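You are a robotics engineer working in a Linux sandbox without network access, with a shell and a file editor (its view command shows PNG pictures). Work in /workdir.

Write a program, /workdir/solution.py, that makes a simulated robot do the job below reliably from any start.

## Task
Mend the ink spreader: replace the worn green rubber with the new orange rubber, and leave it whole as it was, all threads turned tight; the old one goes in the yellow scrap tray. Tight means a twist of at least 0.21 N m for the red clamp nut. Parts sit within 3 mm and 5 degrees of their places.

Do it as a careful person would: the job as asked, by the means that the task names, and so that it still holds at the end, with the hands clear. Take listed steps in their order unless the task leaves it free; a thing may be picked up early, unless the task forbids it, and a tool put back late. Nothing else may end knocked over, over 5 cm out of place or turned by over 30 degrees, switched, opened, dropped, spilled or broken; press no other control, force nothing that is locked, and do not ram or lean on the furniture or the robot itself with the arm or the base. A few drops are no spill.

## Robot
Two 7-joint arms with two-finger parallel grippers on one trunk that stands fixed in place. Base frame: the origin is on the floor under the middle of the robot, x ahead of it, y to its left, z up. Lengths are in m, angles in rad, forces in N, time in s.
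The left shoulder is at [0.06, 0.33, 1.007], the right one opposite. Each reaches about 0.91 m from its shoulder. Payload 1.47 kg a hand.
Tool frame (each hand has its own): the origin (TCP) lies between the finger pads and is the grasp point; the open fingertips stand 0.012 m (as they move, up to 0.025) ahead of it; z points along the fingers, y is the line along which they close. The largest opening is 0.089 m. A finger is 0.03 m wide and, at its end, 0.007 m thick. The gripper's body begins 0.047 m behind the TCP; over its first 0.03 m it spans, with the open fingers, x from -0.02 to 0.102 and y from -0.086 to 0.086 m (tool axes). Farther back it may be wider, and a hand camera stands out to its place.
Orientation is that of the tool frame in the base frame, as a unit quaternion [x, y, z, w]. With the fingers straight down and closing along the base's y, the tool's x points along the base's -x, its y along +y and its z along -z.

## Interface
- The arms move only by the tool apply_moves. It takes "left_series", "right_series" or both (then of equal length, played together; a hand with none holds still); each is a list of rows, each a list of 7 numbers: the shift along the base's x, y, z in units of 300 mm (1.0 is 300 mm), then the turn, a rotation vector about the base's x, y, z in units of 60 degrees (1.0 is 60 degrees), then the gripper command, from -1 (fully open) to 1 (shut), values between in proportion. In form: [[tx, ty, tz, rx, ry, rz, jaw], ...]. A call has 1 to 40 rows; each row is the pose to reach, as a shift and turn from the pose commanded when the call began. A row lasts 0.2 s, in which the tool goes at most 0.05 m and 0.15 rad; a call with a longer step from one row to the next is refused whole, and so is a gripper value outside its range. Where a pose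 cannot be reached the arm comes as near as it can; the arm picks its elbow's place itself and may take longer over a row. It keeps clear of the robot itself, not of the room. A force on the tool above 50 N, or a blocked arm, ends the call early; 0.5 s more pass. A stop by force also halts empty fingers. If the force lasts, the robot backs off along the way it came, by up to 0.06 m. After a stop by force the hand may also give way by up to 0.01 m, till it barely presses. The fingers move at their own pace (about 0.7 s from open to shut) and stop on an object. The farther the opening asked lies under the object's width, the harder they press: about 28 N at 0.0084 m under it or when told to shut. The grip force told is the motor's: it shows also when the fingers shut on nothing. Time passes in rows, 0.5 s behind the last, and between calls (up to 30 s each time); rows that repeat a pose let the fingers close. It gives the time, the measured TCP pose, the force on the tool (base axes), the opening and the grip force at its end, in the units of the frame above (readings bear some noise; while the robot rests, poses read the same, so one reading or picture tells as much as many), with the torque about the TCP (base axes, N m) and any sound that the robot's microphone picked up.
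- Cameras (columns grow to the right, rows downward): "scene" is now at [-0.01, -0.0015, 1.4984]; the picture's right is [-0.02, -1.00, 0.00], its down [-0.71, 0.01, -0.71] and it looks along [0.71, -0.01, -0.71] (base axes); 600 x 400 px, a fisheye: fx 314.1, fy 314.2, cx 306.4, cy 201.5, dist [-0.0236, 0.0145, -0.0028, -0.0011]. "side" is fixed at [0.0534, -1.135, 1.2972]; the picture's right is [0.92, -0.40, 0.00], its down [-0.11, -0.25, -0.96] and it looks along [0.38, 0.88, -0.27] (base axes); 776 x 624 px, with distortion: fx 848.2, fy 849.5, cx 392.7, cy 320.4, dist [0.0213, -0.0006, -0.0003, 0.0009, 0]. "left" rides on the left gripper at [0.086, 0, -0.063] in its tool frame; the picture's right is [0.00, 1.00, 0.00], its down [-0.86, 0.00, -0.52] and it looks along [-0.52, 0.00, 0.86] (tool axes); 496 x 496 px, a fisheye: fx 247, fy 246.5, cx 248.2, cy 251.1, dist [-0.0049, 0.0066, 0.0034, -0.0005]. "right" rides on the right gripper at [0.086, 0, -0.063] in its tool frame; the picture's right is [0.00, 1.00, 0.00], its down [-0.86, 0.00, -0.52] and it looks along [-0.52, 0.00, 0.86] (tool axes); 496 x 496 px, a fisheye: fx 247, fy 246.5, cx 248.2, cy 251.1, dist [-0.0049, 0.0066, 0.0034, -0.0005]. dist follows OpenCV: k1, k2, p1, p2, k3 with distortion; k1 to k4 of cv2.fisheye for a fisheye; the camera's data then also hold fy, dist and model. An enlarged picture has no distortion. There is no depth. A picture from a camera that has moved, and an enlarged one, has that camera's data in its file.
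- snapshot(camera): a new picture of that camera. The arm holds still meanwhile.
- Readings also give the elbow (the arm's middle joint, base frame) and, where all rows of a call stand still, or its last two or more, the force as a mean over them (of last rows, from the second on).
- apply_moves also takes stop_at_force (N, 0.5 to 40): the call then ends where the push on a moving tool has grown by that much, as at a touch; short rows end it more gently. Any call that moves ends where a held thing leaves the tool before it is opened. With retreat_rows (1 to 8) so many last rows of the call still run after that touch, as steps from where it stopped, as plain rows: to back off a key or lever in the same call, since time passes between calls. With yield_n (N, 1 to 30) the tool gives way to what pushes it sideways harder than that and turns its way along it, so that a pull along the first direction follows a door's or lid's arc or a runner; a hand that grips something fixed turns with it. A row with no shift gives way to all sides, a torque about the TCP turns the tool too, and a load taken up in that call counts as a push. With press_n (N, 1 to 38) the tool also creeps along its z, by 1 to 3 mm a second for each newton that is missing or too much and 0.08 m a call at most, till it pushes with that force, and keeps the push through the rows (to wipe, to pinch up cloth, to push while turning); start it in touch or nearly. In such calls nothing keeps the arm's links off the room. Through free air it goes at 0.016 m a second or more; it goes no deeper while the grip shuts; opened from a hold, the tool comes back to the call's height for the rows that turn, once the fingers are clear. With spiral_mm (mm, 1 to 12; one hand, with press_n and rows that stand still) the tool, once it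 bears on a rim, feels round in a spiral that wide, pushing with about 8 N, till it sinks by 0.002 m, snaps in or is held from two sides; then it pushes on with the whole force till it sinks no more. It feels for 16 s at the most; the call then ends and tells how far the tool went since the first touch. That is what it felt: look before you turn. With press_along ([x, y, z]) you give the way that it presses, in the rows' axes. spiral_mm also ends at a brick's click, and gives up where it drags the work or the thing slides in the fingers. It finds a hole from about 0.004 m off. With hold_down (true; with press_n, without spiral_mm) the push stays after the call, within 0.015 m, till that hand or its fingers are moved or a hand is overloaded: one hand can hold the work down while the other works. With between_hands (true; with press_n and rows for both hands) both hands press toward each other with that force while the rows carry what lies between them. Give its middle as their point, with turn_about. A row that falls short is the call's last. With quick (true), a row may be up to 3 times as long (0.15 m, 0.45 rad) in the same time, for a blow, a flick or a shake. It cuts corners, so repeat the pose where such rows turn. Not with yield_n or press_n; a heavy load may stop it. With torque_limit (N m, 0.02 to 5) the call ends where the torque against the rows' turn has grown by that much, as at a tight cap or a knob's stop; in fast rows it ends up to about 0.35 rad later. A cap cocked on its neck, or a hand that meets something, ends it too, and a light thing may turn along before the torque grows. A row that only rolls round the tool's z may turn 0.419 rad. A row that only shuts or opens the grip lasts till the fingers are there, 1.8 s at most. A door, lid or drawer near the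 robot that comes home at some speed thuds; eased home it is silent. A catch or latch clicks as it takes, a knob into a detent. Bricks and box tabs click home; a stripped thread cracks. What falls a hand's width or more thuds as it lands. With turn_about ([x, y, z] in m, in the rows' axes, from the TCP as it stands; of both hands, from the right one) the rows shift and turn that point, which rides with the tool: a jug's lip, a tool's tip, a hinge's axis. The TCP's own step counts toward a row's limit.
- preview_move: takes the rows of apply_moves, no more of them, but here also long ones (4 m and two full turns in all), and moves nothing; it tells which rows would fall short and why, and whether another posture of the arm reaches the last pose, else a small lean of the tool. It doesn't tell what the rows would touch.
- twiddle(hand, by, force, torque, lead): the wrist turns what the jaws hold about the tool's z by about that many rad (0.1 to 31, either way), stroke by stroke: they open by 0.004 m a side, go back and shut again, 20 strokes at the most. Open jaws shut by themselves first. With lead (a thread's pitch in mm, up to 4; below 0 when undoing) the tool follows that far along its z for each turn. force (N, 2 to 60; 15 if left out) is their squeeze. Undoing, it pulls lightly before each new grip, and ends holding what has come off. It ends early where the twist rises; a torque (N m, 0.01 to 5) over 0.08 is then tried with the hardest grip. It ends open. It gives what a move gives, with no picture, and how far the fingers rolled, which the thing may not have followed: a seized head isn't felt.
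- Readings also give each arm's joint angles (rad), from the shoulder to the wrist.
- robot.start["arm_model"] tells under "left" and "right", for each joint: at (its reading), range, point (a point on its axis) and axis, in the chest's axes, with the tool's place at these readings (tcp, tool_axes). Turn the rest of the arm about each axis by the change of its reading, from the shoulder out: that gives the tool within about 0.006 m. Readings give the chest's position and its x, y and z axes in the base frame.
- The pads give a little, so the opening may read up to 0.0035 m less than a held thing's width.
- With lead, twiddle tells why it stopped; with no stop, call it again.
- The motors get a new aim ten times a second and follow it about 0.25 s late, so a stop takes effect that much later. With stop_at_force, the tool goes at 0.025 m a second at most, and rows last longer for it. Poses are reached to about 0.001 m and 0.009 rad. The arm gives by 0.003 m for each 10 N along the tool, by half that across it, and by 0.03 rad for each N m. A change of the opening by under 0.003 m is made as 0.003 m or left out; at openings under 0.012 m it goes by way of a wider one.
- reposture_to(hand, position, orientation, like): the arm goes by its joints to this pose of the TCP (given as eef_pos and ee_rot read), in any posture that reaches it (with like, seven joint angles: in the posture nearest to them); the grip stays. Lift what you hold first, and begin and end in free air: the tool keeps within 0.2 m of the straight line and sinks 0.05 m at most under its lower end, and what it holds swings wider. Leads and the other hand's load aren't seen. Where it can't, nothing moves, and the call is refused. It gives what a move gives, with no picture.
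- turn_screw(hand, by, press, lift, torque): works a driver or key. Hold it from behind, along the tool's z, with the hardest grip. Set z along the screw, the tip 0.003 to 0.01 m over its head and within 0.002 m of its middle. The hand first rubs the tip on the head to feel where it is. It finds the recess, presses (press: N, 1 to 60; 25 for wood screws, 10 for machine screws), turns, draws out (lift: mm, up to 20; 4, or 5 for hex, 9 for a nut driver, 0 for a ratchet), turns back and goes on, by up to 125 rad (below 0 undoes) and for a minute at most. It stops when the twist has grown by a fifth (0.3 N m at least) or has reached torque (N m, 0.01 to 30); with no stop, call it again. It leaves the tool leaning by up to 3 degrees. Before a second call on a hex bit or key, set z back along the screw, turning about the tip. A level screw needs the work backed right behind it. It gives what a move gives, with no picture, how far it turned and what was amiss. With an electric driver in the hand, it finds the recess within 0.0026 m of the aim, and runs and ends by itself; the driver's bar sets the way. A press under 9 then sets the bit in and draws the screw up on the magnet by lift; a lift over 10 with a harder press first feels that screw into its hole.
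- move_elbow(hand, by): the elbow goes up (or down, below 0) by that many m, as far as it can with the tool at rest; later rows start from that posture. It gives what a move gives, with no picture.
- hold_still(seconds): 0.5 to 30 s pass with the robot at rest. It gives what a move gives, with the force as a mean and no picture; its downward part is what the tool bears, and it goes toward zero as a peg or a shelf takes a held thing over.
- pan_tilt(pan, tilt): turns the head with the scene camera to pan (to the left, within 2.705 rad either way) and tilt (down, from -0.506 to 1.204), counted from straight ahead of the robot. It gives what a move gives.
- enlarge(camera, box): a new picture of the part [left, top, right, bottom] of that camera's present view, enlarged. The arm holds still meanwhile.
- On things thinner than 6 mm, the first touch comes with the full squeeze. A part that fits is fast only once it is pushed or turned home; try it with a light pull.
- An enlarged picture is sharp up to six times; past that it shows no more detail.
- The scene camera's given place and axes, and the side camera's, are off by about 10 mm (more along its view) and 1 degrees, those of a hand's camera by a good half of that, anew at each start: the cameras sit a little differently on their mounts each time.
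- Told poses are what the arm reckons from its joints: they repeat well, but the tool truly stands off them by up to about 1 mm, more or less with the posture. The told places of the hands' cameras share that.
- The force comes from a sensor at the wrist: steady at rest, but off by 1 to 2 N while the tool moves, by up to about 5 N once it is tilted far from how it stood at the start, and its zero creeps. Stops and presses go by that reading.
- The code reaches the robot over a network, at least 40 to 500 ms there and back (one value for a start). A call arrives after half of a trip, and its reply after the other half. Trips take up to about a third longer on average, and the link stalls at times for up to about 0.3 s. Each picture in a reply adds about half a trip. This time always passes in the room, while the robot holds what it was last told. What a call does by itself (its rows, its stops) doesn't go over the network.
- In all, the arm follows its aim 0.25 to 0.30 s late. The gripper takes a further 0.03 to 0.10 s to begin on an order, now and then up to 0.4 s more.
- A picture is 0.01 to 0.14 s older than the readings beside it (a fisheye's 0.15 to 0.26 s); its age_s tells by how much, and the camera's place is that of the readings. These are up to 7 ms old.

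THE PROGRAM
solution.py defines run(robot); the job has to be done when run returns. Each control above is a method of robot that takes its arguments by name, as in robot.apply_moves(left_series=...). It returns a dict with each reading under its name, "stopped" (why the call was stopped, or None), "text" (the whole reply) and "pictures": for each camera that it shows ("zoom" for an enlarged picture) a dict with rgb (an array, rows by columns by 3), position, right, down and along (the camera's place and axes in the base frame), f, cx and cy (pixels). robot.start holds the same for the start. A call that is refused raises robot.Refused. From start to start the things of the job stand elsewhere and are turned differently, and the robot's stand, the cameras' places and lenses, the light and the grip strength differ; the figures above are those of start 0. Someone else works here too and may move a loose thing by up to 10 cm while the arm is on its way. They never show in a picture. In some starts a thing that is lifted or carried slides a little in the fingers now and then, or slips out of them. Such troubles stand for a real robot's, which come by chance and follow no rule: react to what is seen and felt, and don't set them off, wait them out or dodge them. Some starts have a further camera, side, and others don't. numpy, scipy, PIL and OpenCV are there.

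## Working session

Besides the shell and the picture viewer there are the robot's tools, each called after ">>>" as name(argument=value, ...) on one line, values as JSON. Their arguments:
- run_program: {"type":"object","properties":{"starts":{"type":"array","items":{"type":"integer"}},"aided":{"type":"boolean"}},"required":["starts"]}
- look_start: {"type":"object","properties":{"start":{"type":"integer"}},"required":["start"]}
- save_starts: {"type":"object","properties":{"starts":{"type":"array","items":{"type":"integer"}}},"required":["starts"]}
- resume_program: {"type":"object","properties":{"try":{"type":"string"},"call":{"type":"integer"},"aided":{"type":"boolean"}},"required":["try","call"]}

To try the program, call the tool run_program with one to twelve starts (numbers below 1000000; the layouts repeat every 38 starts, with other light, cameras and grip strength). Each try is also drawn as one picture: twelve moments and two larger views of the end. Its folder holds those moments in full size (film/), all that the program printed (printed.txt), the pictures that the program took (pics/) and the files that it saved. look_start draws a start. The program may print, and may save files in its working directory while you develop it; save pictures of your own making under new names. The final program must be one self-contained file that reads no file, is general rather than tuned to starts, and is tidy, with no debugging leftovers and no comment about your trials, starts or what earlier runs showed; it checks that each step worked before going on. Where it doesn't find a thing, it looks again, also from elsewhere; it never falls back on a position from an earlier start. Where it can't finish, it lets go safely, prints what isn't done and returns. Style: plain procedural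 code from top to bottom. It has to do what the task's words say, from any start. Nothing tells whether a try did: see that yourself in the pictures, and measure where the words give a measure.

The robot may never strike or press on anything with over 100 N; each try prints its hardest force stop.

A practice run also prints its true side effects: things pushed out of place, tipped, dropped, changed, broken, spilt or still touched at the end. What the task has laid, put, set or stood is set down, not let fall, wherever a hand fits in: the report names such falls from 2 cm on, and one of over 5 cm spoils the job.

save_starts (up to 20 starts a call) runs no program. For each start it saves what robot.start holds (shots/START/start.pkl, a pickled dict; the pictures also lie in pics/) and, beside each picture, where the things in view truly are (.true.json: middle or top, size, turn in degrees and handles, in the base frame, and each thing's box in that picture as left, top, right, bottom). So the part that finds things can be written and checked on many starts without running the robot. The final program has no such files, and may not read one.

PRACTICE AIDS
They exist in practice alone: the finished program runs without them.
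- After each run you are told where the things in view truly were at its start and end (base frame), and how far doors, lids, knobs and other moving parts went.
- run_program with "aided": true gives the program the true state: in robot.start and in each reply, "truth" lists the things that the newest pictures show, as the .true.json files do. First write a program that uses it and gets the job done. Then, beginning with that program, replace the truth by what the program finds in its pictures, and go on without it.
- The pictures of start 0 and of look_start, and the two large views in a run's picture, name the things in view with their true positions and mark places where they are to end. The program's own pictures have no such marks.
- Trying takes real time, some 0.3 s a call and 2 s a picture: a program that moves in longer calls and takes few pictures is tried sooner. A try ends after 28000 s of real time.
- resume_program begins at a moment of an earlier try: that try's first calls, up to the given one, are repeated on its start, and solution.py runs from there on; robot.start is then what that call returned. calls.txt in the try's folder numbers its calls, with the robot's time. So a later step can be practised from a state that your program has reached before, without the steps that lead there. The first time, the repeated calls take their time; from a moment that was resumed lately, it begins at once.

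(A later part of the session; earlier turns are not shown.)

```bash
cd /workdir; ls; wc -l src/*; cat build.sh; cat src/dev_head.py; cat src/a_base.py
```

```text
__pycache__
build.sh
cal007.pkl
cal_test.py
e1.py
e2.py
e3.py
e4.py
layouts.txt
lg.sh
lv.py
mkstate.py
mont.py
pics
runs
shots
solution.py
src
src_old1
start0
t1.py
t10.py
t2.py
t3.py
t4.py
t5.py
t6.py
t7.py
t8.py
t9.py
undefined.py
vis.py
viz
xlib.py
  381 src/a_base.py
  142 src/a_edges.py
  204 src/b_prep.py
  231 src/c_strips.py
  247 src/d_nuts.py
   56 src/dev_head.py
   67 src/e_main.py
    9 src/state.py
   82 src/x1.py
   37 src/x2.py
   16 src/x3.py
   33 src/x4.py
   23 src/x5.py
 1528 total
#!/bin/bash
# usage: build.sh part...   (development build with logging)
cd /workdir/src; { cat a_base.py dev_head.py "$@"; echo; echo "run = _wrap_run(run)"; } > ../solution.py; python3 -m py_compile ../solution.py && echo built
# ---- development wrapper
import time as _time, pickle as _pickle, builtins as _b, traceback as _tb
_LOG = open('log.txt', 'w'); _VIEWS = []; _N = [0]; _LAST = {}
def note(*a):
    _LOG.write('## ' + ' '.join(np.array2string(x, precision=4, suppress_small=True) if isinstance(x, np.ndarray) else (f'{x:.4f}' if isinstance(x, float) else str(x)) for x in a) + '\n'); _LOG.flush()
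def print(*a):
    _b.print(*a); note('PRINT', *a)
_NAMES = {'spreader holder':'holder','new orange rubber':'new','clamp bar':'bar','red clamp nut':'nut','worn green rubber':'old','yellow scrap tray':'tray','rubber stock board':'board'}
class _Proxy:
    def __init__(s, r): s._r = r; s.start = r.start; s.Refused = r.Refused; s.truth = r.start.get('truth'); s.clock = 0
    def __getattr__(s, name):
        def call(**kw):
            import sys
            who = []; f = sys._getframe(1)
            while f and len(who) < 7:
                who.append(f.f_code.co_name); f = f.f_back
            who = '<'.join([w for w in who if w not in ('play','move','run','_run','lift_to','<module>','_run_code','attempt','_run_module_as_main')][:3])
            r = getattr(s._r, name)(**kw); _N[0] += 1
            hs = [h for h in ('left','right') if h+'_series' in kw or kw.get('hand') == h] or ([_LAST['h']] if name == 'hold_still' and 'h' in _LAST else [])
            line = f"{_N[0]} {name[:5]} {who}"
            s.clock = r.get('clock', s.clock)
            for h in hs:
                if h+'_eef_pos' not in r: continue
                _LAST['h'] = h
                m = Rotation.from_quat(r[h+'_ee_rot']).as_matrix()
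                line += f" {h[0]} t={r['clock']} p={r[h+'_eef_pos']} yaw={np.degrees(np.arctan2(-m[1,0],-m[0,0])):.1f} pit={np.degrees(m[2,0]):.1f} F={r[h+'_wrist_force']} T={r[h+'_torque']} w={r[h+'_width']} g={r[h+'_grasp_force']} q7={r[h+'_joint angles'][6]}"
            ex = [l[:110] for l in r['text'].split('\n') if not l.startswith(('clock','left_','right_','chest','head','left joints','right joints','taken')) and 'has an f' not in l]
            if ex: line += ' !! ' + ' | '.join(ex)
            if r.get('pictures'): line += f' pic{len(_VIEWS)}'
            _LOG.write(line + '\n')
            if r.get('truth') and r.get('pictures'):
                s.truth = r['truth']
                t = [f"{_NAMES[t['name']]} {t['centre']} {t['yaw']:.0f}/{t['tilt']}" for t in r['truth'] if t['name'] in _NAMES]
                new = [x for x in t if x not in _LAST.setdefault('t', set())]; _LAST['t'] |= set(t)
                if new: _LOG.write('      truth: ' + '; '.join(new) + '\n')
            _LOG.flush()
            if r.get('pictures'): _VIEWS.append({'who': who, 'call': _N[0], 'truth': r.get('truth')})
            return r
        return call
_look = look
def look(hand, box=None):
    v = _look(hand, box)
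    _VIEWS[-1].update({k: x for k, x in v.items() if k not in ('rgb', 'told')}, hand=hand['name'])
    return v
def _wrap_run(fn):
    def _run(robot):
        t0 = _time.time()
        try: fn(_Proxy(robot))
        except Exception: note(_tb.format_exc()); raise
        finally:
            _pickle.dump(_VIEWS, open('views.pkl', 'wb')); note('real', _time.time() - t0)
    return _run

def save_state(k, left, right, job):
    strip = lambda h: {a: b for a, b in h.items() if a not in ('robot', 'other')}
    _pickle.dump((k, strip(left), strip(right), job), open('state%02d.pkl' % k, 'wb')); return left['robot'].clock
"""Mend the ink spreader: swap the worn green rubber for the new orange one.

A flat part's pose is [x, y, yaw]: the point midway between its two holes (or studs) and
the bearing of its back, which for the holder is the side of the handle. A strip (the bar or
a rubber) has a lie: its pose, the height of its upper face and its slope towards its left end.
Each hand works at its own end of the spreader. The record "job" holds where things were last seen.
"""
import cv2
import numpy as np
from scipy.optimize import least_squares
from scipy.spatial.transform import Rotation

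# The spreader's build (m). Each hand corrects these heights by one touch.
BENCH = 0.85
RUBBER_THICK, BAR_THICK, NUT_THICK = 0.009, 0.008, 0.013
PLATE_TOP = BENCH + 0.008
RUBBER_TOP = PLATE_TOP + RUBBER_THICK
BAR_TOP = RUBBER_TOP + BAR_THICK
NUT_TOP = BAR_TOP + NUT_THICK
STUD_TOP = BENCH + 0.037
HANDLE_TOP = BENCH + 0.022
STOCK_TOP = BENCH + 0.025
TRAY_FLOOR, TRAY_RIM = BENCH + 0.004, BENCH + 0.025
STUD = 0.072                # a stud's distance from the middle
HALF_LENGTH = 0.110
HOLE_RADIUS, STUD_RADIUS, CHAMFER = 0.0045, 0.004, 0.0009
NUT_WIDTH = 0.031
LEAD = 0.00125 / (2 * np.pi)    # thread advance per rad
THREAD = 0.0076                 # a nut's way from the start of the thread to its seat

# The flat parts: how far their edges lie to the back of the line through their holes.
PLATE = {'name': 'the holder', 'colour': 'steel', 'front': -0.015, 'back': 0.015, 'thick': 0.008}
BAR = {'name': 'the clamp bar', 'colour': 'steel', 'front': -0.013, 'back': 0.013, 'thick': BAR_THICK}
OLD = {'name': 'the worn rubber', 'colour': 'green', 'front': -0.033, 'back': 0.015, 'thick': RUBBER_THICK}
NEW = dict(OLD, name='the new rubber', colour='orange')

# The robot.
FULL_OPEN = 0.0888
CAMERA_PLACE = np.array([0.086, 0.0, -0.063])
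CAMERA_AXES = np.array([[0.0, 1.0, 0.0], [-0.85604, 0.0, -0.51691], [-0.51691, 0.0, 0.85604]])
UP = np.array([0.0, 0.0, 1.0])

# The way of working.
GRIP = 0.068                    # a strip is gripped this far from its middle
NUT_GRIP = 0.003                # the fingertips stay this far above a nut's underside
CARRY = STUD_TOP + 0.008        # the underside of what is carried just clears the studs
PARK_LEFT, PARK_BACK = 0.085, 0.06      # the nuts wait beside the handle, the bar on it
STROKE = 5.5                    # rad that one hand turns at a time
INNER, OUTER = np.radians([190, 272])   # between these yaws a hand is clear of the other at OUTER
TIGHT, TIGHT_ENOUGH = 0.33, 0.26        # N m, both with a margin over the 0.21 asked for


class Failed(Exception):
    """A step could not be done."""


# ---------------------------------------------------------------- geometry

def spot(pose, left=0.0, back=0.0, z=0.0):
    """The point that lies so far to the left and to the back of a pose, at height z."""
    c, s = np.cos(pose[2]), np.sin(pose[2])
    x, y = pose[0] + back * c - left * s, pose[1] + back * s + left * c
    return np.stack(np.broadcast_arrays(x, y, z), -1)


def pose_between(right, left):
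    """The pose of a part from the places of its right and left hole."""
    return np.array([(right[0] + left[0]) / 2, (right[1] + left[1]) / 2,
                     np.arctan2(right[0] - left[0], left[1] - right[1])])


def wrap(angle):
    return (angle + np.pi) % (2 * np.pi) - np.pi


def gap(a, b):
    """Level distance between two points or poses."""
    return float(np.hypot(a[0] - b[0], a[1] - b[1]))


def at_height(point, z):
    return np.asarray(point, float)[..., :3] * [1, 1, 0] + UP * z


# ---------------------------------------------------------------- arms

def orientation(yaw, pitch=0.0):
    """Fingers down, turned by yaw; pitch raises the camera's side."""
    return Rotation.from_euler('ZY', [yaw, np.pi + pitch])


def new_hand(robot, name):
    """A hand's record: what it was last told, its last reading, its calibration and its load.

    "undone" is how far above its seat the hand's nut is, or None while it is off the thread.
    """
    hand = {'robot': robot, 'name': name, 'side': 1 if name == 'left' else -1,
            'reply': robot.start, 'width': FULL_OPEN, 'yaw': 0.0, 'pitch': 0.0,
            'load': None, 'mount': np.zeros(7), 'shifts': [], 'rise': 0.0, 'unloaded': 0.0,
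            'nut': 'the %s nut' % name, 'undone': 0.0}
    hand['shoulder'] = np.array([0.06, 0.33 * hand['side'], 1.007])
    take_present_pose(hand)
    return hand


def reading(hand, what):
    return np.array(hand['reply'][hand['name'] + '_' + what], float)


def take_present_pose(hand):
    """Go on from where the hand is, after a call that did not end where it was sent."""
    hand['pos'] = reading(hand, 'eef_pos')
    hand['rot'] = Rotation.from_quat(reading(hand, 'ee_rot'))
    x_axis = hand['rot'].as_matrix()[:, 0]
    hand['yaw'] += wrap(np.arctan2(-x_axis[1], -x_axis[0]) - hand['yaw'])


def row(shift, turn, width):
    return [float(v) for v in (*(np.asarray(shift) / 0.3), *(np.asarray(turn) / (np.pi / 3)),
                               1 - 2 * width / FULL_OPEN)]


def play(hand, rows, **options):
    """Run rows, and make sure that what the hand carries is still in it."""
    hand['reply'] = hand['robot'].apply_moves(**{hand['name'] + '_series': rows}, **options)
    if hand['load'] and not holds(hand, hand['load']['width']):
        raise Failed('%s slipped from the fingers' % hand['load']['name'])
    return hand['reply']['stopped']


def move(hand, pos=None, yaw=None, pitch=None, width=None, step=0.045, guard=None, pause=0):
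    """Go straight to a pose. With guard (N) it ends at a touch. Returns whether it got there."""
    pos = hand['pos'] if pos is None else np.asarray(pos, float)
    yaw = hand['yaw'] if yaw is None else yaw
    pitch = hand['pitch'] if pitch is None else pitch
    if abs(yaw - hand['yaw']) > 3.0 and not move(hand, (pos + hand['pos']) / 2, (yaw + hand['yaw']) / 2,
                                                 pitch, width, step, guard):
        return False
    hand['width'] = hand['width'] if width is None else width
    shift = pos - hand['pos']
    turn = (orientation(yaw, pitch) * hand['rot'].inv()).as_rotvec()
    options = {'stop_at_force': guard} if guard else {}
    if not guard and hand['width'] > 0 and np.linalg.norm(turn) > 0.5:
        options['quick'] = True
    turn_step = 0.3 if 'quick' in options else 0.14
    count = int(np.ceil(max(np.linalg.norm(shift) / step, np.linalg.norm(turn) / turn_step, 1)))
    count = min(count, 40 - pause)
    rows = [row(shift * k / count, turn * k / count, hand['width']) for k in range(1, count + 1)]
    stopped = play(hand, rows + rows[-1:] * pause, **options)
    start = hand['pos']
    hand.update(pos=pos, yaw=yaw, pitch=pitch, rot=orientation(yaw, pitch))
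    now = reading(hand, 'eef_pos')
    if stopped and guard and np.linalg.norm(turn) < 0.02 and shift.any():
        hand['pos'] = start + shift * ((now - start) @ shift) / (shift @ shift)
    elif stopped or np.linalg.norm(now - pos) > 0.008:
        take_present_pose(hand)
        return False
    return not stopped


def lift_to(hand, z, **options):
    return move(hand, at_height(hand['pos'], z), **options)


def set_jaws(hand, width):
    """Open to a width, or shut hard with 0. Returns the opening that results."""
    move(hand, width=width)
    return float(reading(hand, 'width'))


def holds(hand, width):
    return abs(reading(hand, 'width') - width) < 0.005 and reading(hand, 'grasp_force') > 5


def settle(hand, pos, yaw, pitch=0.0):
    """Go to a pose and take out what the arm falls short of it."""
    move(hand, pos, yaw, pitch, pause=2)
    for _ in range(4):
        short = at_height(pos - reading(hand, 'eef_pos'), 0)
        turn = (orientation(yaw, pitch) * Rotation.from_quat(reading(hand, 'ee_rot')).inv()).as_rotvec()[2]
        if np.linalg.norm(short) < 0.0006 and abs(turn) < 0.005:
            break
        move(hand, hand['pos'] + np.clip(short, -0.001, 0.001) * 0.7,
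             hand['yaw'] + np.clip(turn, -0.01, 0.01) * 0.7, pause=1)


def rest(hand):
    """Hold still. Returns the upward force on the tool and the torque about it."""
    hand['reply'] = hand['robot'].hold_still(seconds=0.5)
    return float(reading(hand, 'wrist_force')[2]), reading(hand, 'torque')


def facing(hand, pose):
    """The hand's yaw for working at its end of a part: jaws across it, camera over its middle."""
    middle = hand['side'] * np.radians(165)
    return middle + wrap(pose[2] + hand['side'] * np.pi / 2 - middle)


def tool_height(hand, tips, width):
    """The TCP height that puts the fingertips at a height; they reach out as they close."""
    ahead = np.interp(width, [0.0, 0.02, 0.03, 0.04, 0.05, 0.06, 0.07, 0.089],
                      [0.0248, 0.0258, 0.0254, 0.0246, 0.0232, 0.0216, 0.0194, 0.012])
    return tips + ahead + hand['rise']


def reach_limit(z):
    """How far from its shoulder, measured level, an upright tool can work at height z."""
    return 0.076 + np.sqrt(0.642 ** 2 - (z + 0.247 - 1.007) ** 2)


def in_reach(hand, pos):
    """The nearest point to pos at the same height that the upright tool reaches."""
    share = min(1.0, reach_limit(pos[2]) / gap(pos, hand['shoulder']))
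    return at_height(hand['shoulder'] + (np.asarray(pos) - hand['shoulder']) * share, pos[2])


def travel(hand, pos, yaw, width=None, height=BENCH + 0.095):
    """Go over the things on the bench to a pose above them, and come to rest there."""
    pos = in_reach(hand, pos)
    if gap(pos, hand['pos']) > 0.004 and hand['pos'][2] < min(height, pos[2]) - 0.002:
        move(hand, in_reach(hand, at_height(hand['pos'], min(height, pos[2]))))
    if not move(hand, pos, yaw, 0.0, width, pause=2):
        raise Failed('the %s hand cannot get to its place' % hand['name'])


def stand_by(hand):
    """Rise and wait on the hand's own side, out of the other's way."""
    place = np.array([0.44, 0.37 * hand['side'], BENCH + 0.18])
    if np.linalg.norm(hand['pos'] - place) > 0.01:
        travel(hand, place, hand['side'] * np.pi)


# ---------------------------------------------------------------- cameras

def mounted(told, mount):
    """A camera with its mount's shift, turn and focal error taken out."""
    return dict(told, place=told['place'] + mount[:3] @ told['axes'],
                axes=Rotation.from_rotvec(mount[3:6]).as_matrix() @ told['axes'],
                f=told['f'] * (1 + mount[6]), fy=told['fy'] * (1 + mount[6]))


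def look(hand, box=None):
    """A picture of the resting hand's camera, placed in the frame of that arm's readings."""
    if box is None:
        picture = hand['robot'].snapshot(camera=hand['name'])['pictures'][hand['name']]
    else:
        picture = hand['robot'].enlarge(camera=hand['name'], box=box)['pictures']['zoom']
    axes = np.array([picture['right'], picture['down'], picture['along']])
    tool_axes = axes.T @ CAMERA_AXES
    tool_place = np.array(picture['position']) - tool_axes @ CAMERA_PLACE
    hand['shifts'].append(tool_place - reading(hand, 'eef_pos'))
    shift = np.median(hand['shifts'][-9:], axis=0)
    fisheye = picture.get('model') == 'fisheye'
    corner = 0.5 if fisheye else 0.0    # the fisheye's centre is counted from the first pixel's corner
    told = {'rgb': np.asarray(picture['rgb'], np.float32), 'place': picture['position'] - shift,
            'axes': axes, 'f': picture['f'], 'fy': picture.get('fy', picture['f']),
            'cx': picture['cx'] - corner, 'cy': picture['cy'] - corner,
            'dist': picture['dist'] if fisheye else None,
            'tool_place': tool_place - shift, 'tool_axes': tool_axes}
    return dict(mounted(told, hand['mount']), told=told)


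def project(view, points):
    """The pixels at which points are seen."""
    ray = (np.asarray(points) - view['place']) @ view['axes'].T
    if view['dist'] is None:
        scale = 1 / np.maximum(ray[..., 2], 1e-6)
    else:
        radius = np.hypot(ray[..., 0], ray[..., 1]) + 1e-12
        angle = np.arctan2(radius, ray[..., 2])
        scale = angle * np.polyval([*view['dist'][::-1], 1], angle ** 2) / radius
    return np.stack([view['cx'] + view['f'] * scale * ray[..., 0],
                     view['cy'] + view['fy'] * scale * ray[..., 1]], -1)


def colours(view, points):
    """The colours seen at a two-dimensional array of points; black outside the picture."""
    pixels = project(view, points).astype(np.float32)
    return cv2.remap(view['rgb'], pixels[..., 0], pixels[..., 1], cv2.INTER_LINEAR)


def plane_grid(centre, z, half, cell):
    """A level square of points: rows run along x, columns along y."""
    steps = np.arange(-round(half / cell), round(half / cell) + 1) * cell
    return spot([centre[0], centre[1], 0.0], steps[None, :], steps[:, None], z)


def ramp(value, low, high):
    return np.clip((value - low) / (high - low), 0, 1)


def colour_match(rgb, colour):
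    """How well each pixel has a part's colour, from 0 to 1."""
    r, g, b = rgb[..., 0], rgb[..., 1], rgb[..., 2]
    if colour == 'red':
        return ramp((r - g - np.maximum(g - b, (b - g) / 2)) / (r + 25), 0.08, 0.2)
    if colour == 'green':
        return ramp((g - np.maximum(r, b)) / (g + 25), 0.02, 0.1)
    if colour == 'steel':
        return ramp(np.ptp(rgb, axis=-1) / (g + 25), 0.4, 0.25) * ramp(g, 25, 50)
    warmth = (r - b) / (r + 25)
    yellowness = (g - b) / np.maximum(r - b, 1)
    if colour == 'orange':
        return ramp(warmth, 0.2, 0.35) * ramp(yellowness, 0.1, 0.25) * ramp(yellowness, 0.92, 0.8)
    if colour == 'yellow':
        return ramp(warmth, 0.12, 0.25) * ramp(yellowness, 0.65, 0.8)
    return ramp(warmth, 0.04, 0.14) * ramp(warmth, 0.6, 0.5) * ramp(yellowness, 0.1, 0.3) * ramp(r, 50, 80)


def find_patch(view, colour, size, z, centre, half, turn=np.pi / 2):
    """The best rectangle (length, width) of a colour at a height: (pose of its middle, score)."""
    cell = 0.002
    grid = plane_grid(centre, z, half, cell)
    match = colour_match(colours(view, grid), colour).astype(np.float32)
    kernel_grid = plane_grid([0, 0], 0, np.hypot(*size) / 2 + 0.02, cell)
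    best, best_score = None, -1.0
    for yaw in np.arange(-turn, turn, np.radians(2.5)):
        back = kernel_grid[..., 0] * np.cos(yaw) + kernel_grid[..., 1] * np.sin(yaw)
        left = kernel_grid[..., 1] * np.cos(yaw) - kernel_grid[..., 0] * np.sin(yaw)
        outside = np.maximum(abs(left) - size[0] / 2, abs(back) - size[1] / 2)
        inner, border = outside < 0, (outside >= 0) & (outside < 0.016)
        kernel = (inner / inner.sum() - border / border.sum()).astype(np.float32)
        score = cv2.filter2D(match, -1, kernel, borderType=cv2.BORDER_CONSTANT)
        peak = np.unravel_index(score.argmax(), score.shape)
        if score[peak] > best_score:
            best, best_score = np.array([*grid[peak][:2], yaw]), float(score[peak])
    return best, best_score


def nut_hole(view, point):
    """The middle of the hole in a nut's upper face, from a point near it; None if not seen."""
    point = np.array(point, float)
    for _ in range(3):
        grid = plane_grid(point, point[2], 0.011, 0.00025)
        radius = np.linalg.norm(grid - point, axis=-1)
        rgb = colours(view, grid)
        red = rgb[..., 0] - (rgb[..., 1] + rgb[..., 2]) / 2
        face = np.median(red[(radius > 0.0065) & (radius < 0.010)])
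        hole = np.percentile(red[radius < 0.0045], 50)
        weight = ramp((face - red) / max(face - hole, 8), 0.25, 0.75) * (radius < 0.0075)
        if weight.sum() < 100:
            return None
        point = (grid * weight[..., None]).sum((0, 1)) / weight.sum()
    diameter = 2 * np.sqrt(weight.sum() / np.pi) * 0.00025
    return point if 0.0068 < diameter < 0.011 else None


def find_nuts(view, z, centre, half):
    """The middles of the red nuts whose upper faces lie at about that height, best first."""
    grid = plane_grid(centre, z, half + 0.02, 0.001)
    match = colour_match(colours(view, grid), 'red').astype(np.float32)
    radius = np.linalg.norm(plane_grid([0, 0], 0, 0.022, 0.001), axis=-1)
    face, hole, around = (radius > 0.006) & (radius < 0.0145), radius < 0.003, (radius > 0.018) & (radius < 0.022)
    kernel = face / face.sum() - 0.4 * hole / hole.sum() - 0.5 * around / around.sum()
    score = cv2.filter2D(match, -1, kernel.astype(np.float32), borderType=cv2.BORDER_CONSTANT)
    nuts = []
    while score.max() > 0.5:
        peak = grid[np.unravel_index(score.argmax(), score.shape)]
        score[np.linalg.norm(grid - peak, axis=-1) < 0.025] = 0
        middle, quality = nut_hole(view, peak), 1.0
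        if middle is None:
            middle, quality = nut_face(view, peak, 0.004)
        if quality > 0.5:
            nuts.append(middle)
    return nuts


def find_whole_spreader(view, centre, half):
    """The pose of the assembled spreader from its two nuts and the handle behind them."""
    nuts = sorted(find_nuts(view, NUT_TOP, centre, half), key=lambda nut: nut[1])
    best, best_share = None, 0.3
    for i, right in enumerate(nuts):
        for left in nuts[i + 1:]:
            if abs(gap(right, left) - 2 * STUD) < 0.016:
                pose = pose_between(right, left)
                handle = plane_grid(spot(pose, 0, 0.052), HANDLE_TOP, 0.02, 0.002)
                share = colour_match(colours(view, handle), 'wood').mean()
                if share > best_share:
                    best, best_share = pose, share
    return best
```

```bash
cd /workdir; cat src/a_edges.py; cat src/b_prep.py
```

```text
# ---------------------------------------------------------------- outlines

def edge_map(view, grid, blur, faint):
    """The colour edges on a level grid, as complex numbers: strength (0 to 1) and twice the normal's angle."""
    shade = cv2.GaussianBlur(np.log(colours(view, grid) + 25), (0, 0), blur)
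    slope = np.gradient(shade, axis=0) + 1j * np.gradient(shade, axis=1)
    return (slope ** 2).sum(-1) / ((abs(slope) ** 2).sum(-1) + faint ** 2)


def mean_over(image, offsets, cell, weights=1.0):
    """For each cell of a grid, the weighted mean of the image at the given offsets (m) from it."""
    steps = np.round(offsets[:, :2] / cell).astype(int)
    half = abs(steps).max()
    kernel = np.zeros((2 * half + 1, 2 * half + 1), np.float32)
    np.add.at(kernel, (steps[:, 0] + half, steps[:, 1] + half), weights / len(steps))
    return cv2.filter2D(image.astype(np.float32), -1, kernel, borderType=cv2.BORDER_CONSTANT)


def outline_score(edges, offsets, normals, cell):
    """For each cell of an edge map, how well an outline placed there runs along edges."""
    return (mean_over(edges.real, offsets, cell, np.cos(2 * normals))
            + mean_over(edges.imag, offsets, cell, np.sin(2 * normals)))


def strip_outline(strip):
    """Points round a strip's upper face and its holes: left, back, the normal's angle from the back, side."""
    lengthwise = np.linspace(-0.106, 0.106, 72)
    across = np.linspace(strip['front'] + 0.003, strip['back'] - 0.003, 36)
    circle = np.linspace(0, 2 * np.pi, 24, endpoint=False)
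    sides = [(lengthwise, strip['front'], np.pi), (lengthwise, strip['back'], 0.0),
             (HALF_LENGTH, across, np.pi / 2), (-HALF_LENGTH, across, -np.pi / 2)]
    sides += [(end * STUD + HOLE_RADIUS * np.sin(circle), HOLE_RADIUS * np.cos(circle), circle) for end in (1, -1)]
    return np.concatenate([np.stack(np.broadcast_arrays(*side, k)) for k, side in enumerate(sides)], axis=1)


def on_strip(lie, left=0.0, back=0.0):
    """A point of a strip's upper face."""
    return spot(lie, left, back, lie[3] + lie[4] * np.asarray(left))


def in_picture(view, points):
    pixels = project(view, points)
    size = np.array(view['rgb'].shape[1::-1])
    return ((pixels > 3) & (pixels < size - 4)).all(-1) & (colours(view, points[None])[0].max(-1) > 8)


def fit_strip(view, strip, lie, leeway):
    """Pull a strip's outline onto the edges seen; leeway (m) is how far its height may be off.

    Returns the better lie, and for each edge and hole the share found (nan if out of view).
    """
    left, back, normal, side = strip_outline(strip)
    start = np.r_[lie, 0.0]
    guess = start.copy()
    for reach in (0.005, 0.0035, 0.0025, 0.0015, 0.0015):
        points = on_strip(guess, left, back)
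        normals = spot([0, 0, guess[2]], np.sin(normal), np.cos(normal))
        offsets = np.linspace(-reach, reach, 41)
        shade = np.sqrt(colours(view, points[:, None] + normals[:, None] * offsets[:, None]))
        slope = np.linalg.norm(np.gradient(shade, offsets, axis=1), axis=-1)
        slope = cv2.GaussianBlur(slope, (0, 0), 0.006 / reach, sigmaY=0.01)
        peak = slope.argmax(1)
        seen = in_picture(view, points)
        found = seen & (peak > 0) & (peak < 40) & (slope.max(1) > 120)
        edge = project(view, points + normals * offsets[peak][:, None])
        tangent = project(view, points + np.cross(normals, UP) * 0.001) - project(view, points)
        outward = tangent[:, ::-1] * [1, -1] * (np.where(side < 4, 1, -1) / np.linalg.norm(tangent, axis=1))[:, None]

        def misfit(guess):
            """The last unknown is how many pixels a bright part spreads in the picture."""
            pixels = project(view, on_strip(guess, left, back))
            errors = (((pixels - edge) * outward).sum(1) + guess[5]) * found
            return np.r_[errors, (guess - start)[3:] / [leeway, leeway * 10, 0.3]]

        fit = least_squares(misfit, guess, x_scale=[0.001] * 5 + [1], loss='soft_l1', f_scale=0.3)
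        guess = fit.x
    good = found & (abs(fit.fun[:-3]) < 1.0)
    return guess[:5], np.array([good[side == k].mean() if seen[side == k].mean() > 0.4 else np.nan for k in range(6)])


def find_strip(view, strip, z, centre, half, yaws, handle=False):
    """Search a square for a strip with its upper face at about that height: (rough lie, score).

    With handle, only a strip counts that lies on the holder.
    """
    cell = 0.0015
    grid = plane_grid(centre, z, half + 0.125, cell)
    edges = edge_map(view, grid, 1.0, 0.04)
    face = colour_match(colours(view, grid), strip['colour']) - 0.5 * abs(edges)
    wood = colour_match(colours(view, at_height(grid, HANDLE_TOP)), 'wood')
    left, back, normal, _ = strip_outline(strip)
    inner = np.mgrid[-0.106:0.106:54j, strip['front'] + 0.004:strip['back'] - 0.004:5j].reshape(2, -1)
    grip_left, grip_back = np.mgrid[-0.07:0.07:47j, 0.022:0.042:7j].reshape(2, -1)
    beyond = abs(grid - at_height(centre, z)).max(-1) > half
    best, best_score = None, -1.0
    for yaw in yaws:
        turned = [0, 0, yaw]
        scores = [outline_score(edges, spot(turned, left, back), normal + yaw, cell),
                  mean_over(face, spot(turned, *inner), cell)]
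        if handle:
            scores.append(mean_over(wood, spot(turned, grip_left, grip_back), cell,
                                    np.where(abs(grip_left) < 0.046, 1.5, -1.5)))
        score = np.mean(scores, axis=0) - beyond
        peak = np.unravel_index(score.argmax(), score.shape)
        if score[peak] > best_score:
            best, best_score = np.array([*grid[peak][:2], yaw, z, 0.0]), float(score[peak])
    return best, best_score


def stud_tip(view, guess, reach):
    """The middle of a stud's tip, from its flat end, its chamfer and its flanks: (point, score)."""
    cell = 0.0001
    guess = at_height(guess, STUD_TOP)
    away = np.arctan2(*(guess - view['place'])[1::-1])
    circle = np.linspace(-np.pi, np.pi, 72, endpoint=False)
    depths = np.linspace(CHAMFER, 0.009, 12)
    parts = [(circle, STUD_RADIUS - CHAMFER, 0.0), (circle[abs(abs(circle) - np.pi / 2) < 0.5], STUD_RADIUS, CHAMFER),
             (np.pi / 2, STUD_RADIUS, depths), (-np.pi / 2, STUD_RADIUS, depths)]
    angle, radius, depth = np.concatenate([np.stack(np.broadcast_arrays(*part)) for part in parts], axis=1)
    rays = spot([*guess[:2], away], radius * np.sin(angle), radius * np.cos(angle), STUD_TOP - depth) - view['place']
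    offsets = view['place'] + rays * (STUD_TOP - view['place'][2]) / rays[:, 2:] - guess
    grid = plane_grid(guess, STUD_TOP, reach + 0.016, cell)
    score = outline_score(edge_map(view, grid, 1.5, 0.03), offsets, angle + away, cell)
    score[np.linalg.norm(grid - guess, axis=-1) > reach] = -1
    peak = np.unravel_index(score.argmax(), score.shape)
    return grid[peak], float(score[peak])


def nut_face(view, guess, reach):
    """The middle of a nut's upper face, from its rim and its hole: (point, score)."""
    cell = 0.0001
    circle = np.linspace(0, 2 * np.pi, 72, endpoint=False)
    grid = plane_grid(guess, guess[2], reach + 0.018, cell)
    score = 0
    for radius, blur in ((0.00435, 2), (0.0157, 3)):
        ring = spot([0, 0, 0], radius * np.sin(circle), radius * np.cos(circle))
        score = score + outline_score(edge_map(view, grid, blur, 0.02), ring, circle, cell) / 2
    score[np.linalg.norm(grid - guess, axis=-1) > reach] = -1
    peak = np.unravel_index(score.argmax(), score.shape)
    return grid[peak], float(score[peak])


# ---------------------------------------------------------------- taking hold and letting go

def take_hold(hand, point, yaw, width, what):
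    """Come down round a thing of that width and shut the fingers, their tips ending at a point."""
    low = tool_height(hand, point[2], width)
    travel(hand, at_height(point, low + 0.03), yaw, width + 0.014)
    if gap(hand['pos'], point) > 0.003:
        raise Failed('%s is out of reach' % what)
    hand['unloaded'] = rest(hand)[0]
    for _ in range(2):
        if hand['pos'][2] > low + 0.002:
            lift_to(hand, low, step=0.005, guard=4)
    if hand['pos'][2] > low + 0.002:
        raise Failed('something is in the way of the fingers at %s' % what)
    set_jaws(hand, 0.0)
    if not holds(hand, width):
        raise Failed('%s was not gripped' % what)


def take_as_load(hand, name, width):
    hand['load'] = {'name': name, 'width': width, 'home': hand['pos'], 'yaw': hand['yaw']}


def pull(hand):
    """How hard what the hand holds pulls it down."""
    return hand['unloaded'] - rest(hand)[0]


def lower_to_touch(hand, expected):
    """Lower the load until it rests on something. Returns how far above the expected TCP height."""
    for _ in range(4):
        start = hand['pos'][2]
        lift_to(hand, tool_height(hand, BENCH - 0.002, hand['load']['width']), step=0.003, guard=3.5)
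        if abs(hand['pos'][2] - expected) < 0.002 or hand['pos'][2] > start - 0.002:
            break
    note('touch', hand['pos'][2] - expected)
    return hand['pos'][2] - expected


def release(hand):
    """Open the fingers a little and rise."""
    hand['load'] = None
    set_jaws(hand, min(float(reading(hand, 'width')) + 0.016, FULL_OPEN))
    move(hand, in_reach(hand, at_height(hand['pos'], max(hand['pos'][2], BENCH + 0.09))))


def let_go(hand, job):
    """After a trouble: put back what the hand still carries, or note where it was lost, and rise."""
    take_present_pose(hand)
    load = hand['load']
    try:
        if load and holds(hand, load['width']):
            if gap(hand['pos'], load['home']) > 0.002:
                lift_to(hand, max(hand['pos'][2], tool_height(hand, CARRY + 0.003, load['width'])), step=0.004)
                move(hand, at_height(load['home'], hand['pos'][2]), load['yaw'], step=0.03, pause=2)
            lower_to_touch(hand, load['home'][2])
    except Failed:
        take_present_pose(hand)
    if load:
        job[load['name']][:2] += (hand['pos'] - load['home'])[:2]
    if hand['pos'][2] < BENCH + 0.088 or load:
        release(hand)


# ---------------------------------------------------------------- getting ready

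def survey(hand, find, what):
    """Look over the hand's side of the bench from one place after another until find sees its thing."""
    side = hand['side']
    for x, y, z, yaw in ((0.54, 0.18, 0.25, 0.15), (0.60, 0.10, 0.22, 0.5), (0.46, 0.28, 0.30, 0.15),
                         (0.62, 0.26, 0.22, 1.2), (0.52, 0.02, 0.28, 0.6), (0.56, 0.20, 0.25, 3.1)):
        travel(hand, np.array([x, y * side, BENCH + z]), yaw * side, FULL_OPEN)
        found = find(look(hand))
        if found is not None:
            return found
    raise Failed('%s is not to be seen' % what)


def see_spreader(view):
    return find_whole_spreader(view, [0.58, 0.0], 0.32)


def see_tray(view):
    pose, score = find_patch(view, 'yellow', (0.28, 0.13), TRAY_RIM - 0.005, [0.58, -0.28], 0.36)
    note('tray', pose, score)
    return pose if score > 0.45 else None


def see_stock(view):
    pose, score = find_patch(view, 'orange', (0.22, 0.048), STOCK_TOP, [0.58, 0.28], 0.36)
    return np.r_[spot(pose, 0, 0.009)[:2], pose[2], STOCK_TOP, 0.0] if score > 0.6 else None


def see_holder(view, top, centre, half):
    """The holder's pose, from its handle and the strip that lies uppermost on it; None if not seen."""
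    strip, z = top
    rough, score = find_strip(view, strip, z, centre, half, np.radians(np.arange(-90, 90, 2.0)), handle=True)
    lie, shares = fit_strip(view, strip, rough, 0.0002)
    note('holder', rough[:3], score, lie[:3], shares)
    if score < 0.55:
        return None
    return lie[:3] if np.nansum(shares[:4]) > 2.1 else rough[:3]


def locate_holder(hand, job):
    """Send the other hand aside, hover over the holder and measure its pose afresh.

    While something lies across it and hides it, the pose last measured stands.
    """
    stand_by(hand['other'])
    for _ in range(4):
        guess = job['holder']
        travel(hand, spot(guess, hand['side'] * 0.04, 0, BENCH + 0.125), facing(hand, guess), 0.065)
        seen = see_holder(look(hand), job['top'], guess, 0.13)
        if seen is None:
            try:
                job['holder'] = survey(hand, lambda view: see_holder(view, job['top'], guess, 0.2), 'the holder')
            except Failed:
                break
        else:
            job['holder'] = seen
            if gap(seen, guess) < 0.015 and abs(seen[2] - guess[2]) < 0.15:
                break
    return job['holder']


def find_spreader(hand, job):
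    stand_by(hand['other'])
    job['holder'] = survey(hand, see_spreader, 'the spreader')


def calibrate(hand, job):
    """Work out how the hand's camera sits from views of the two nuts."""
    stand_by(hand['other'])
    side, spreader, sightings = hand['side'], job['holder'], []
    for yaw, z in ((3.0, 0.15), (1.0, 0.15), (1.3, 0.085), (3.0, 0.085), (4.7, 0.085), (4.9, 0.15)):
        travel(hand, spot(spreader, 0.05 * side, -0.005, BENCH + z), yaw * side, FULL_OPEN)
        view = look(hand)
        for nut in find_nuts(view, NUT_TOP, spreader, 0.12):
            for end in (-1, 1):
                if gap(nut, spot(spreader, end * STUD)) < 0.035:
                    sightings.append((view['told'], end, project(view, nut)))

    def misfit(guess):
        errors = [guess[:7] / ([0.02] * 3 + [0.035] * 3 + [0.01])]
        for told, end, pixel in sightings:
            view, nut = mounted(told, guess[:7]), spot(guess[7:], end * STUD, 0, NUT_TOP)
            errors.append((project(view, nut) - pixel) / view['f'] * np.linalg.norm(nut - view['place']) * 1000)
        return np.concatenate(errors)

    fit = least_squares(misfit, np.r_[np.zeros(7), spreader], x_scale=0.001, loss='soft_l1', f_scale=0.3)
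    note('calib', len(sightings), fit.x * 1000, np.abs(fit.fun[7:]).max(initial=0), np.std(fit.fun[7:]))
    if len(sightings) < 7 or np.percentile(abs(fit.fun[7:]), 85) > 0.7:
        find_spreader(hand, job)
        raise Failed('the views of the %s camera do not agree' % hand['name'])
    hand['mount'], job['holder'] = fit.x[:7], fit.x[7:]


def feel_height(hand, job):
    """Touch the clamp bar with the shut fingers, to know this arm's height error."""
    holder = locate_holder(hand, job)
    travel(hand, spot(holder, hand['side'] * 0.032, 0, BAR_TOP + 0.045), facing(hand, holder), 0.0)
    expected = tool_height(hand, BAR_TOP, 0.0)
    touched = not lift_to(hand, expected - 0.006, step=0.003, guard=2.5)
    rise = reading(hand, 'eef_pos')[2] - expected
    note('rise', rise)
    if not touched or abs(rise) > 0.004:
        raise Failed('the clamp bar is not felt at its height')
    hand['rise'] += rise
    lift_to(hand, BENCH + 0.095)


def nearer_hand(hands, pose):
    return min(hands, key=lambda hand: gap(spot(pose, hand['side'] * 0.06), hand['shoulder']))


def overreach(hands, pose):
    """How far beyond the hands' easy reach the work lies with the holder at a pose."""
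    return max(gap(spot(pose, hand['side'] * GRIP, PARK_BACK), hand['shoulder']) for hand in hands) - 0.68


def slide_spreader(hand, job, goal):
    """Take the assembled spreader by its end and slide it over the bench to a pose."""
    holder = locate_holder(hand, job)
    grip = (hand['side'] * 0.099, (OLD['front'] + OLD['back']) / 2)
    take_hold(hand, spot(holder, *grip, BENCH + 0.004), facing(hand, holder), OLD['back'] - OLD['front'], 'the spreader')
    if move(hand, spot(goal, *grip, hand['pos'][2]), facing(hand, goal), step=0.005, guard=12):
        job['holder'] = goal
    release(hand)
    if gap(locate_holder(hand, job), goal) > 0.01:
        raise Failed('the spreader did not slide to its place')


def draw_near(hand, job):
    """Slide the spreader towards the robot if one of the hands could not work at it where it lies."""
    hands, goal = (hand, hand['other']), locate_holder(hand, job).copy()
    if overreach(hands, goal) > 0 or abs(goal[2]) > 0.75:
        job.setdefault('home', goal.copy())
        goal[2] = np.clip(goal[2], -0.35, 0.35)
        while overreach(hands, goal) > -0.012 and goal[0] > 0.45:
            goal[0] -= 0.005
        slide_spreader(hand, job, goal)
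```

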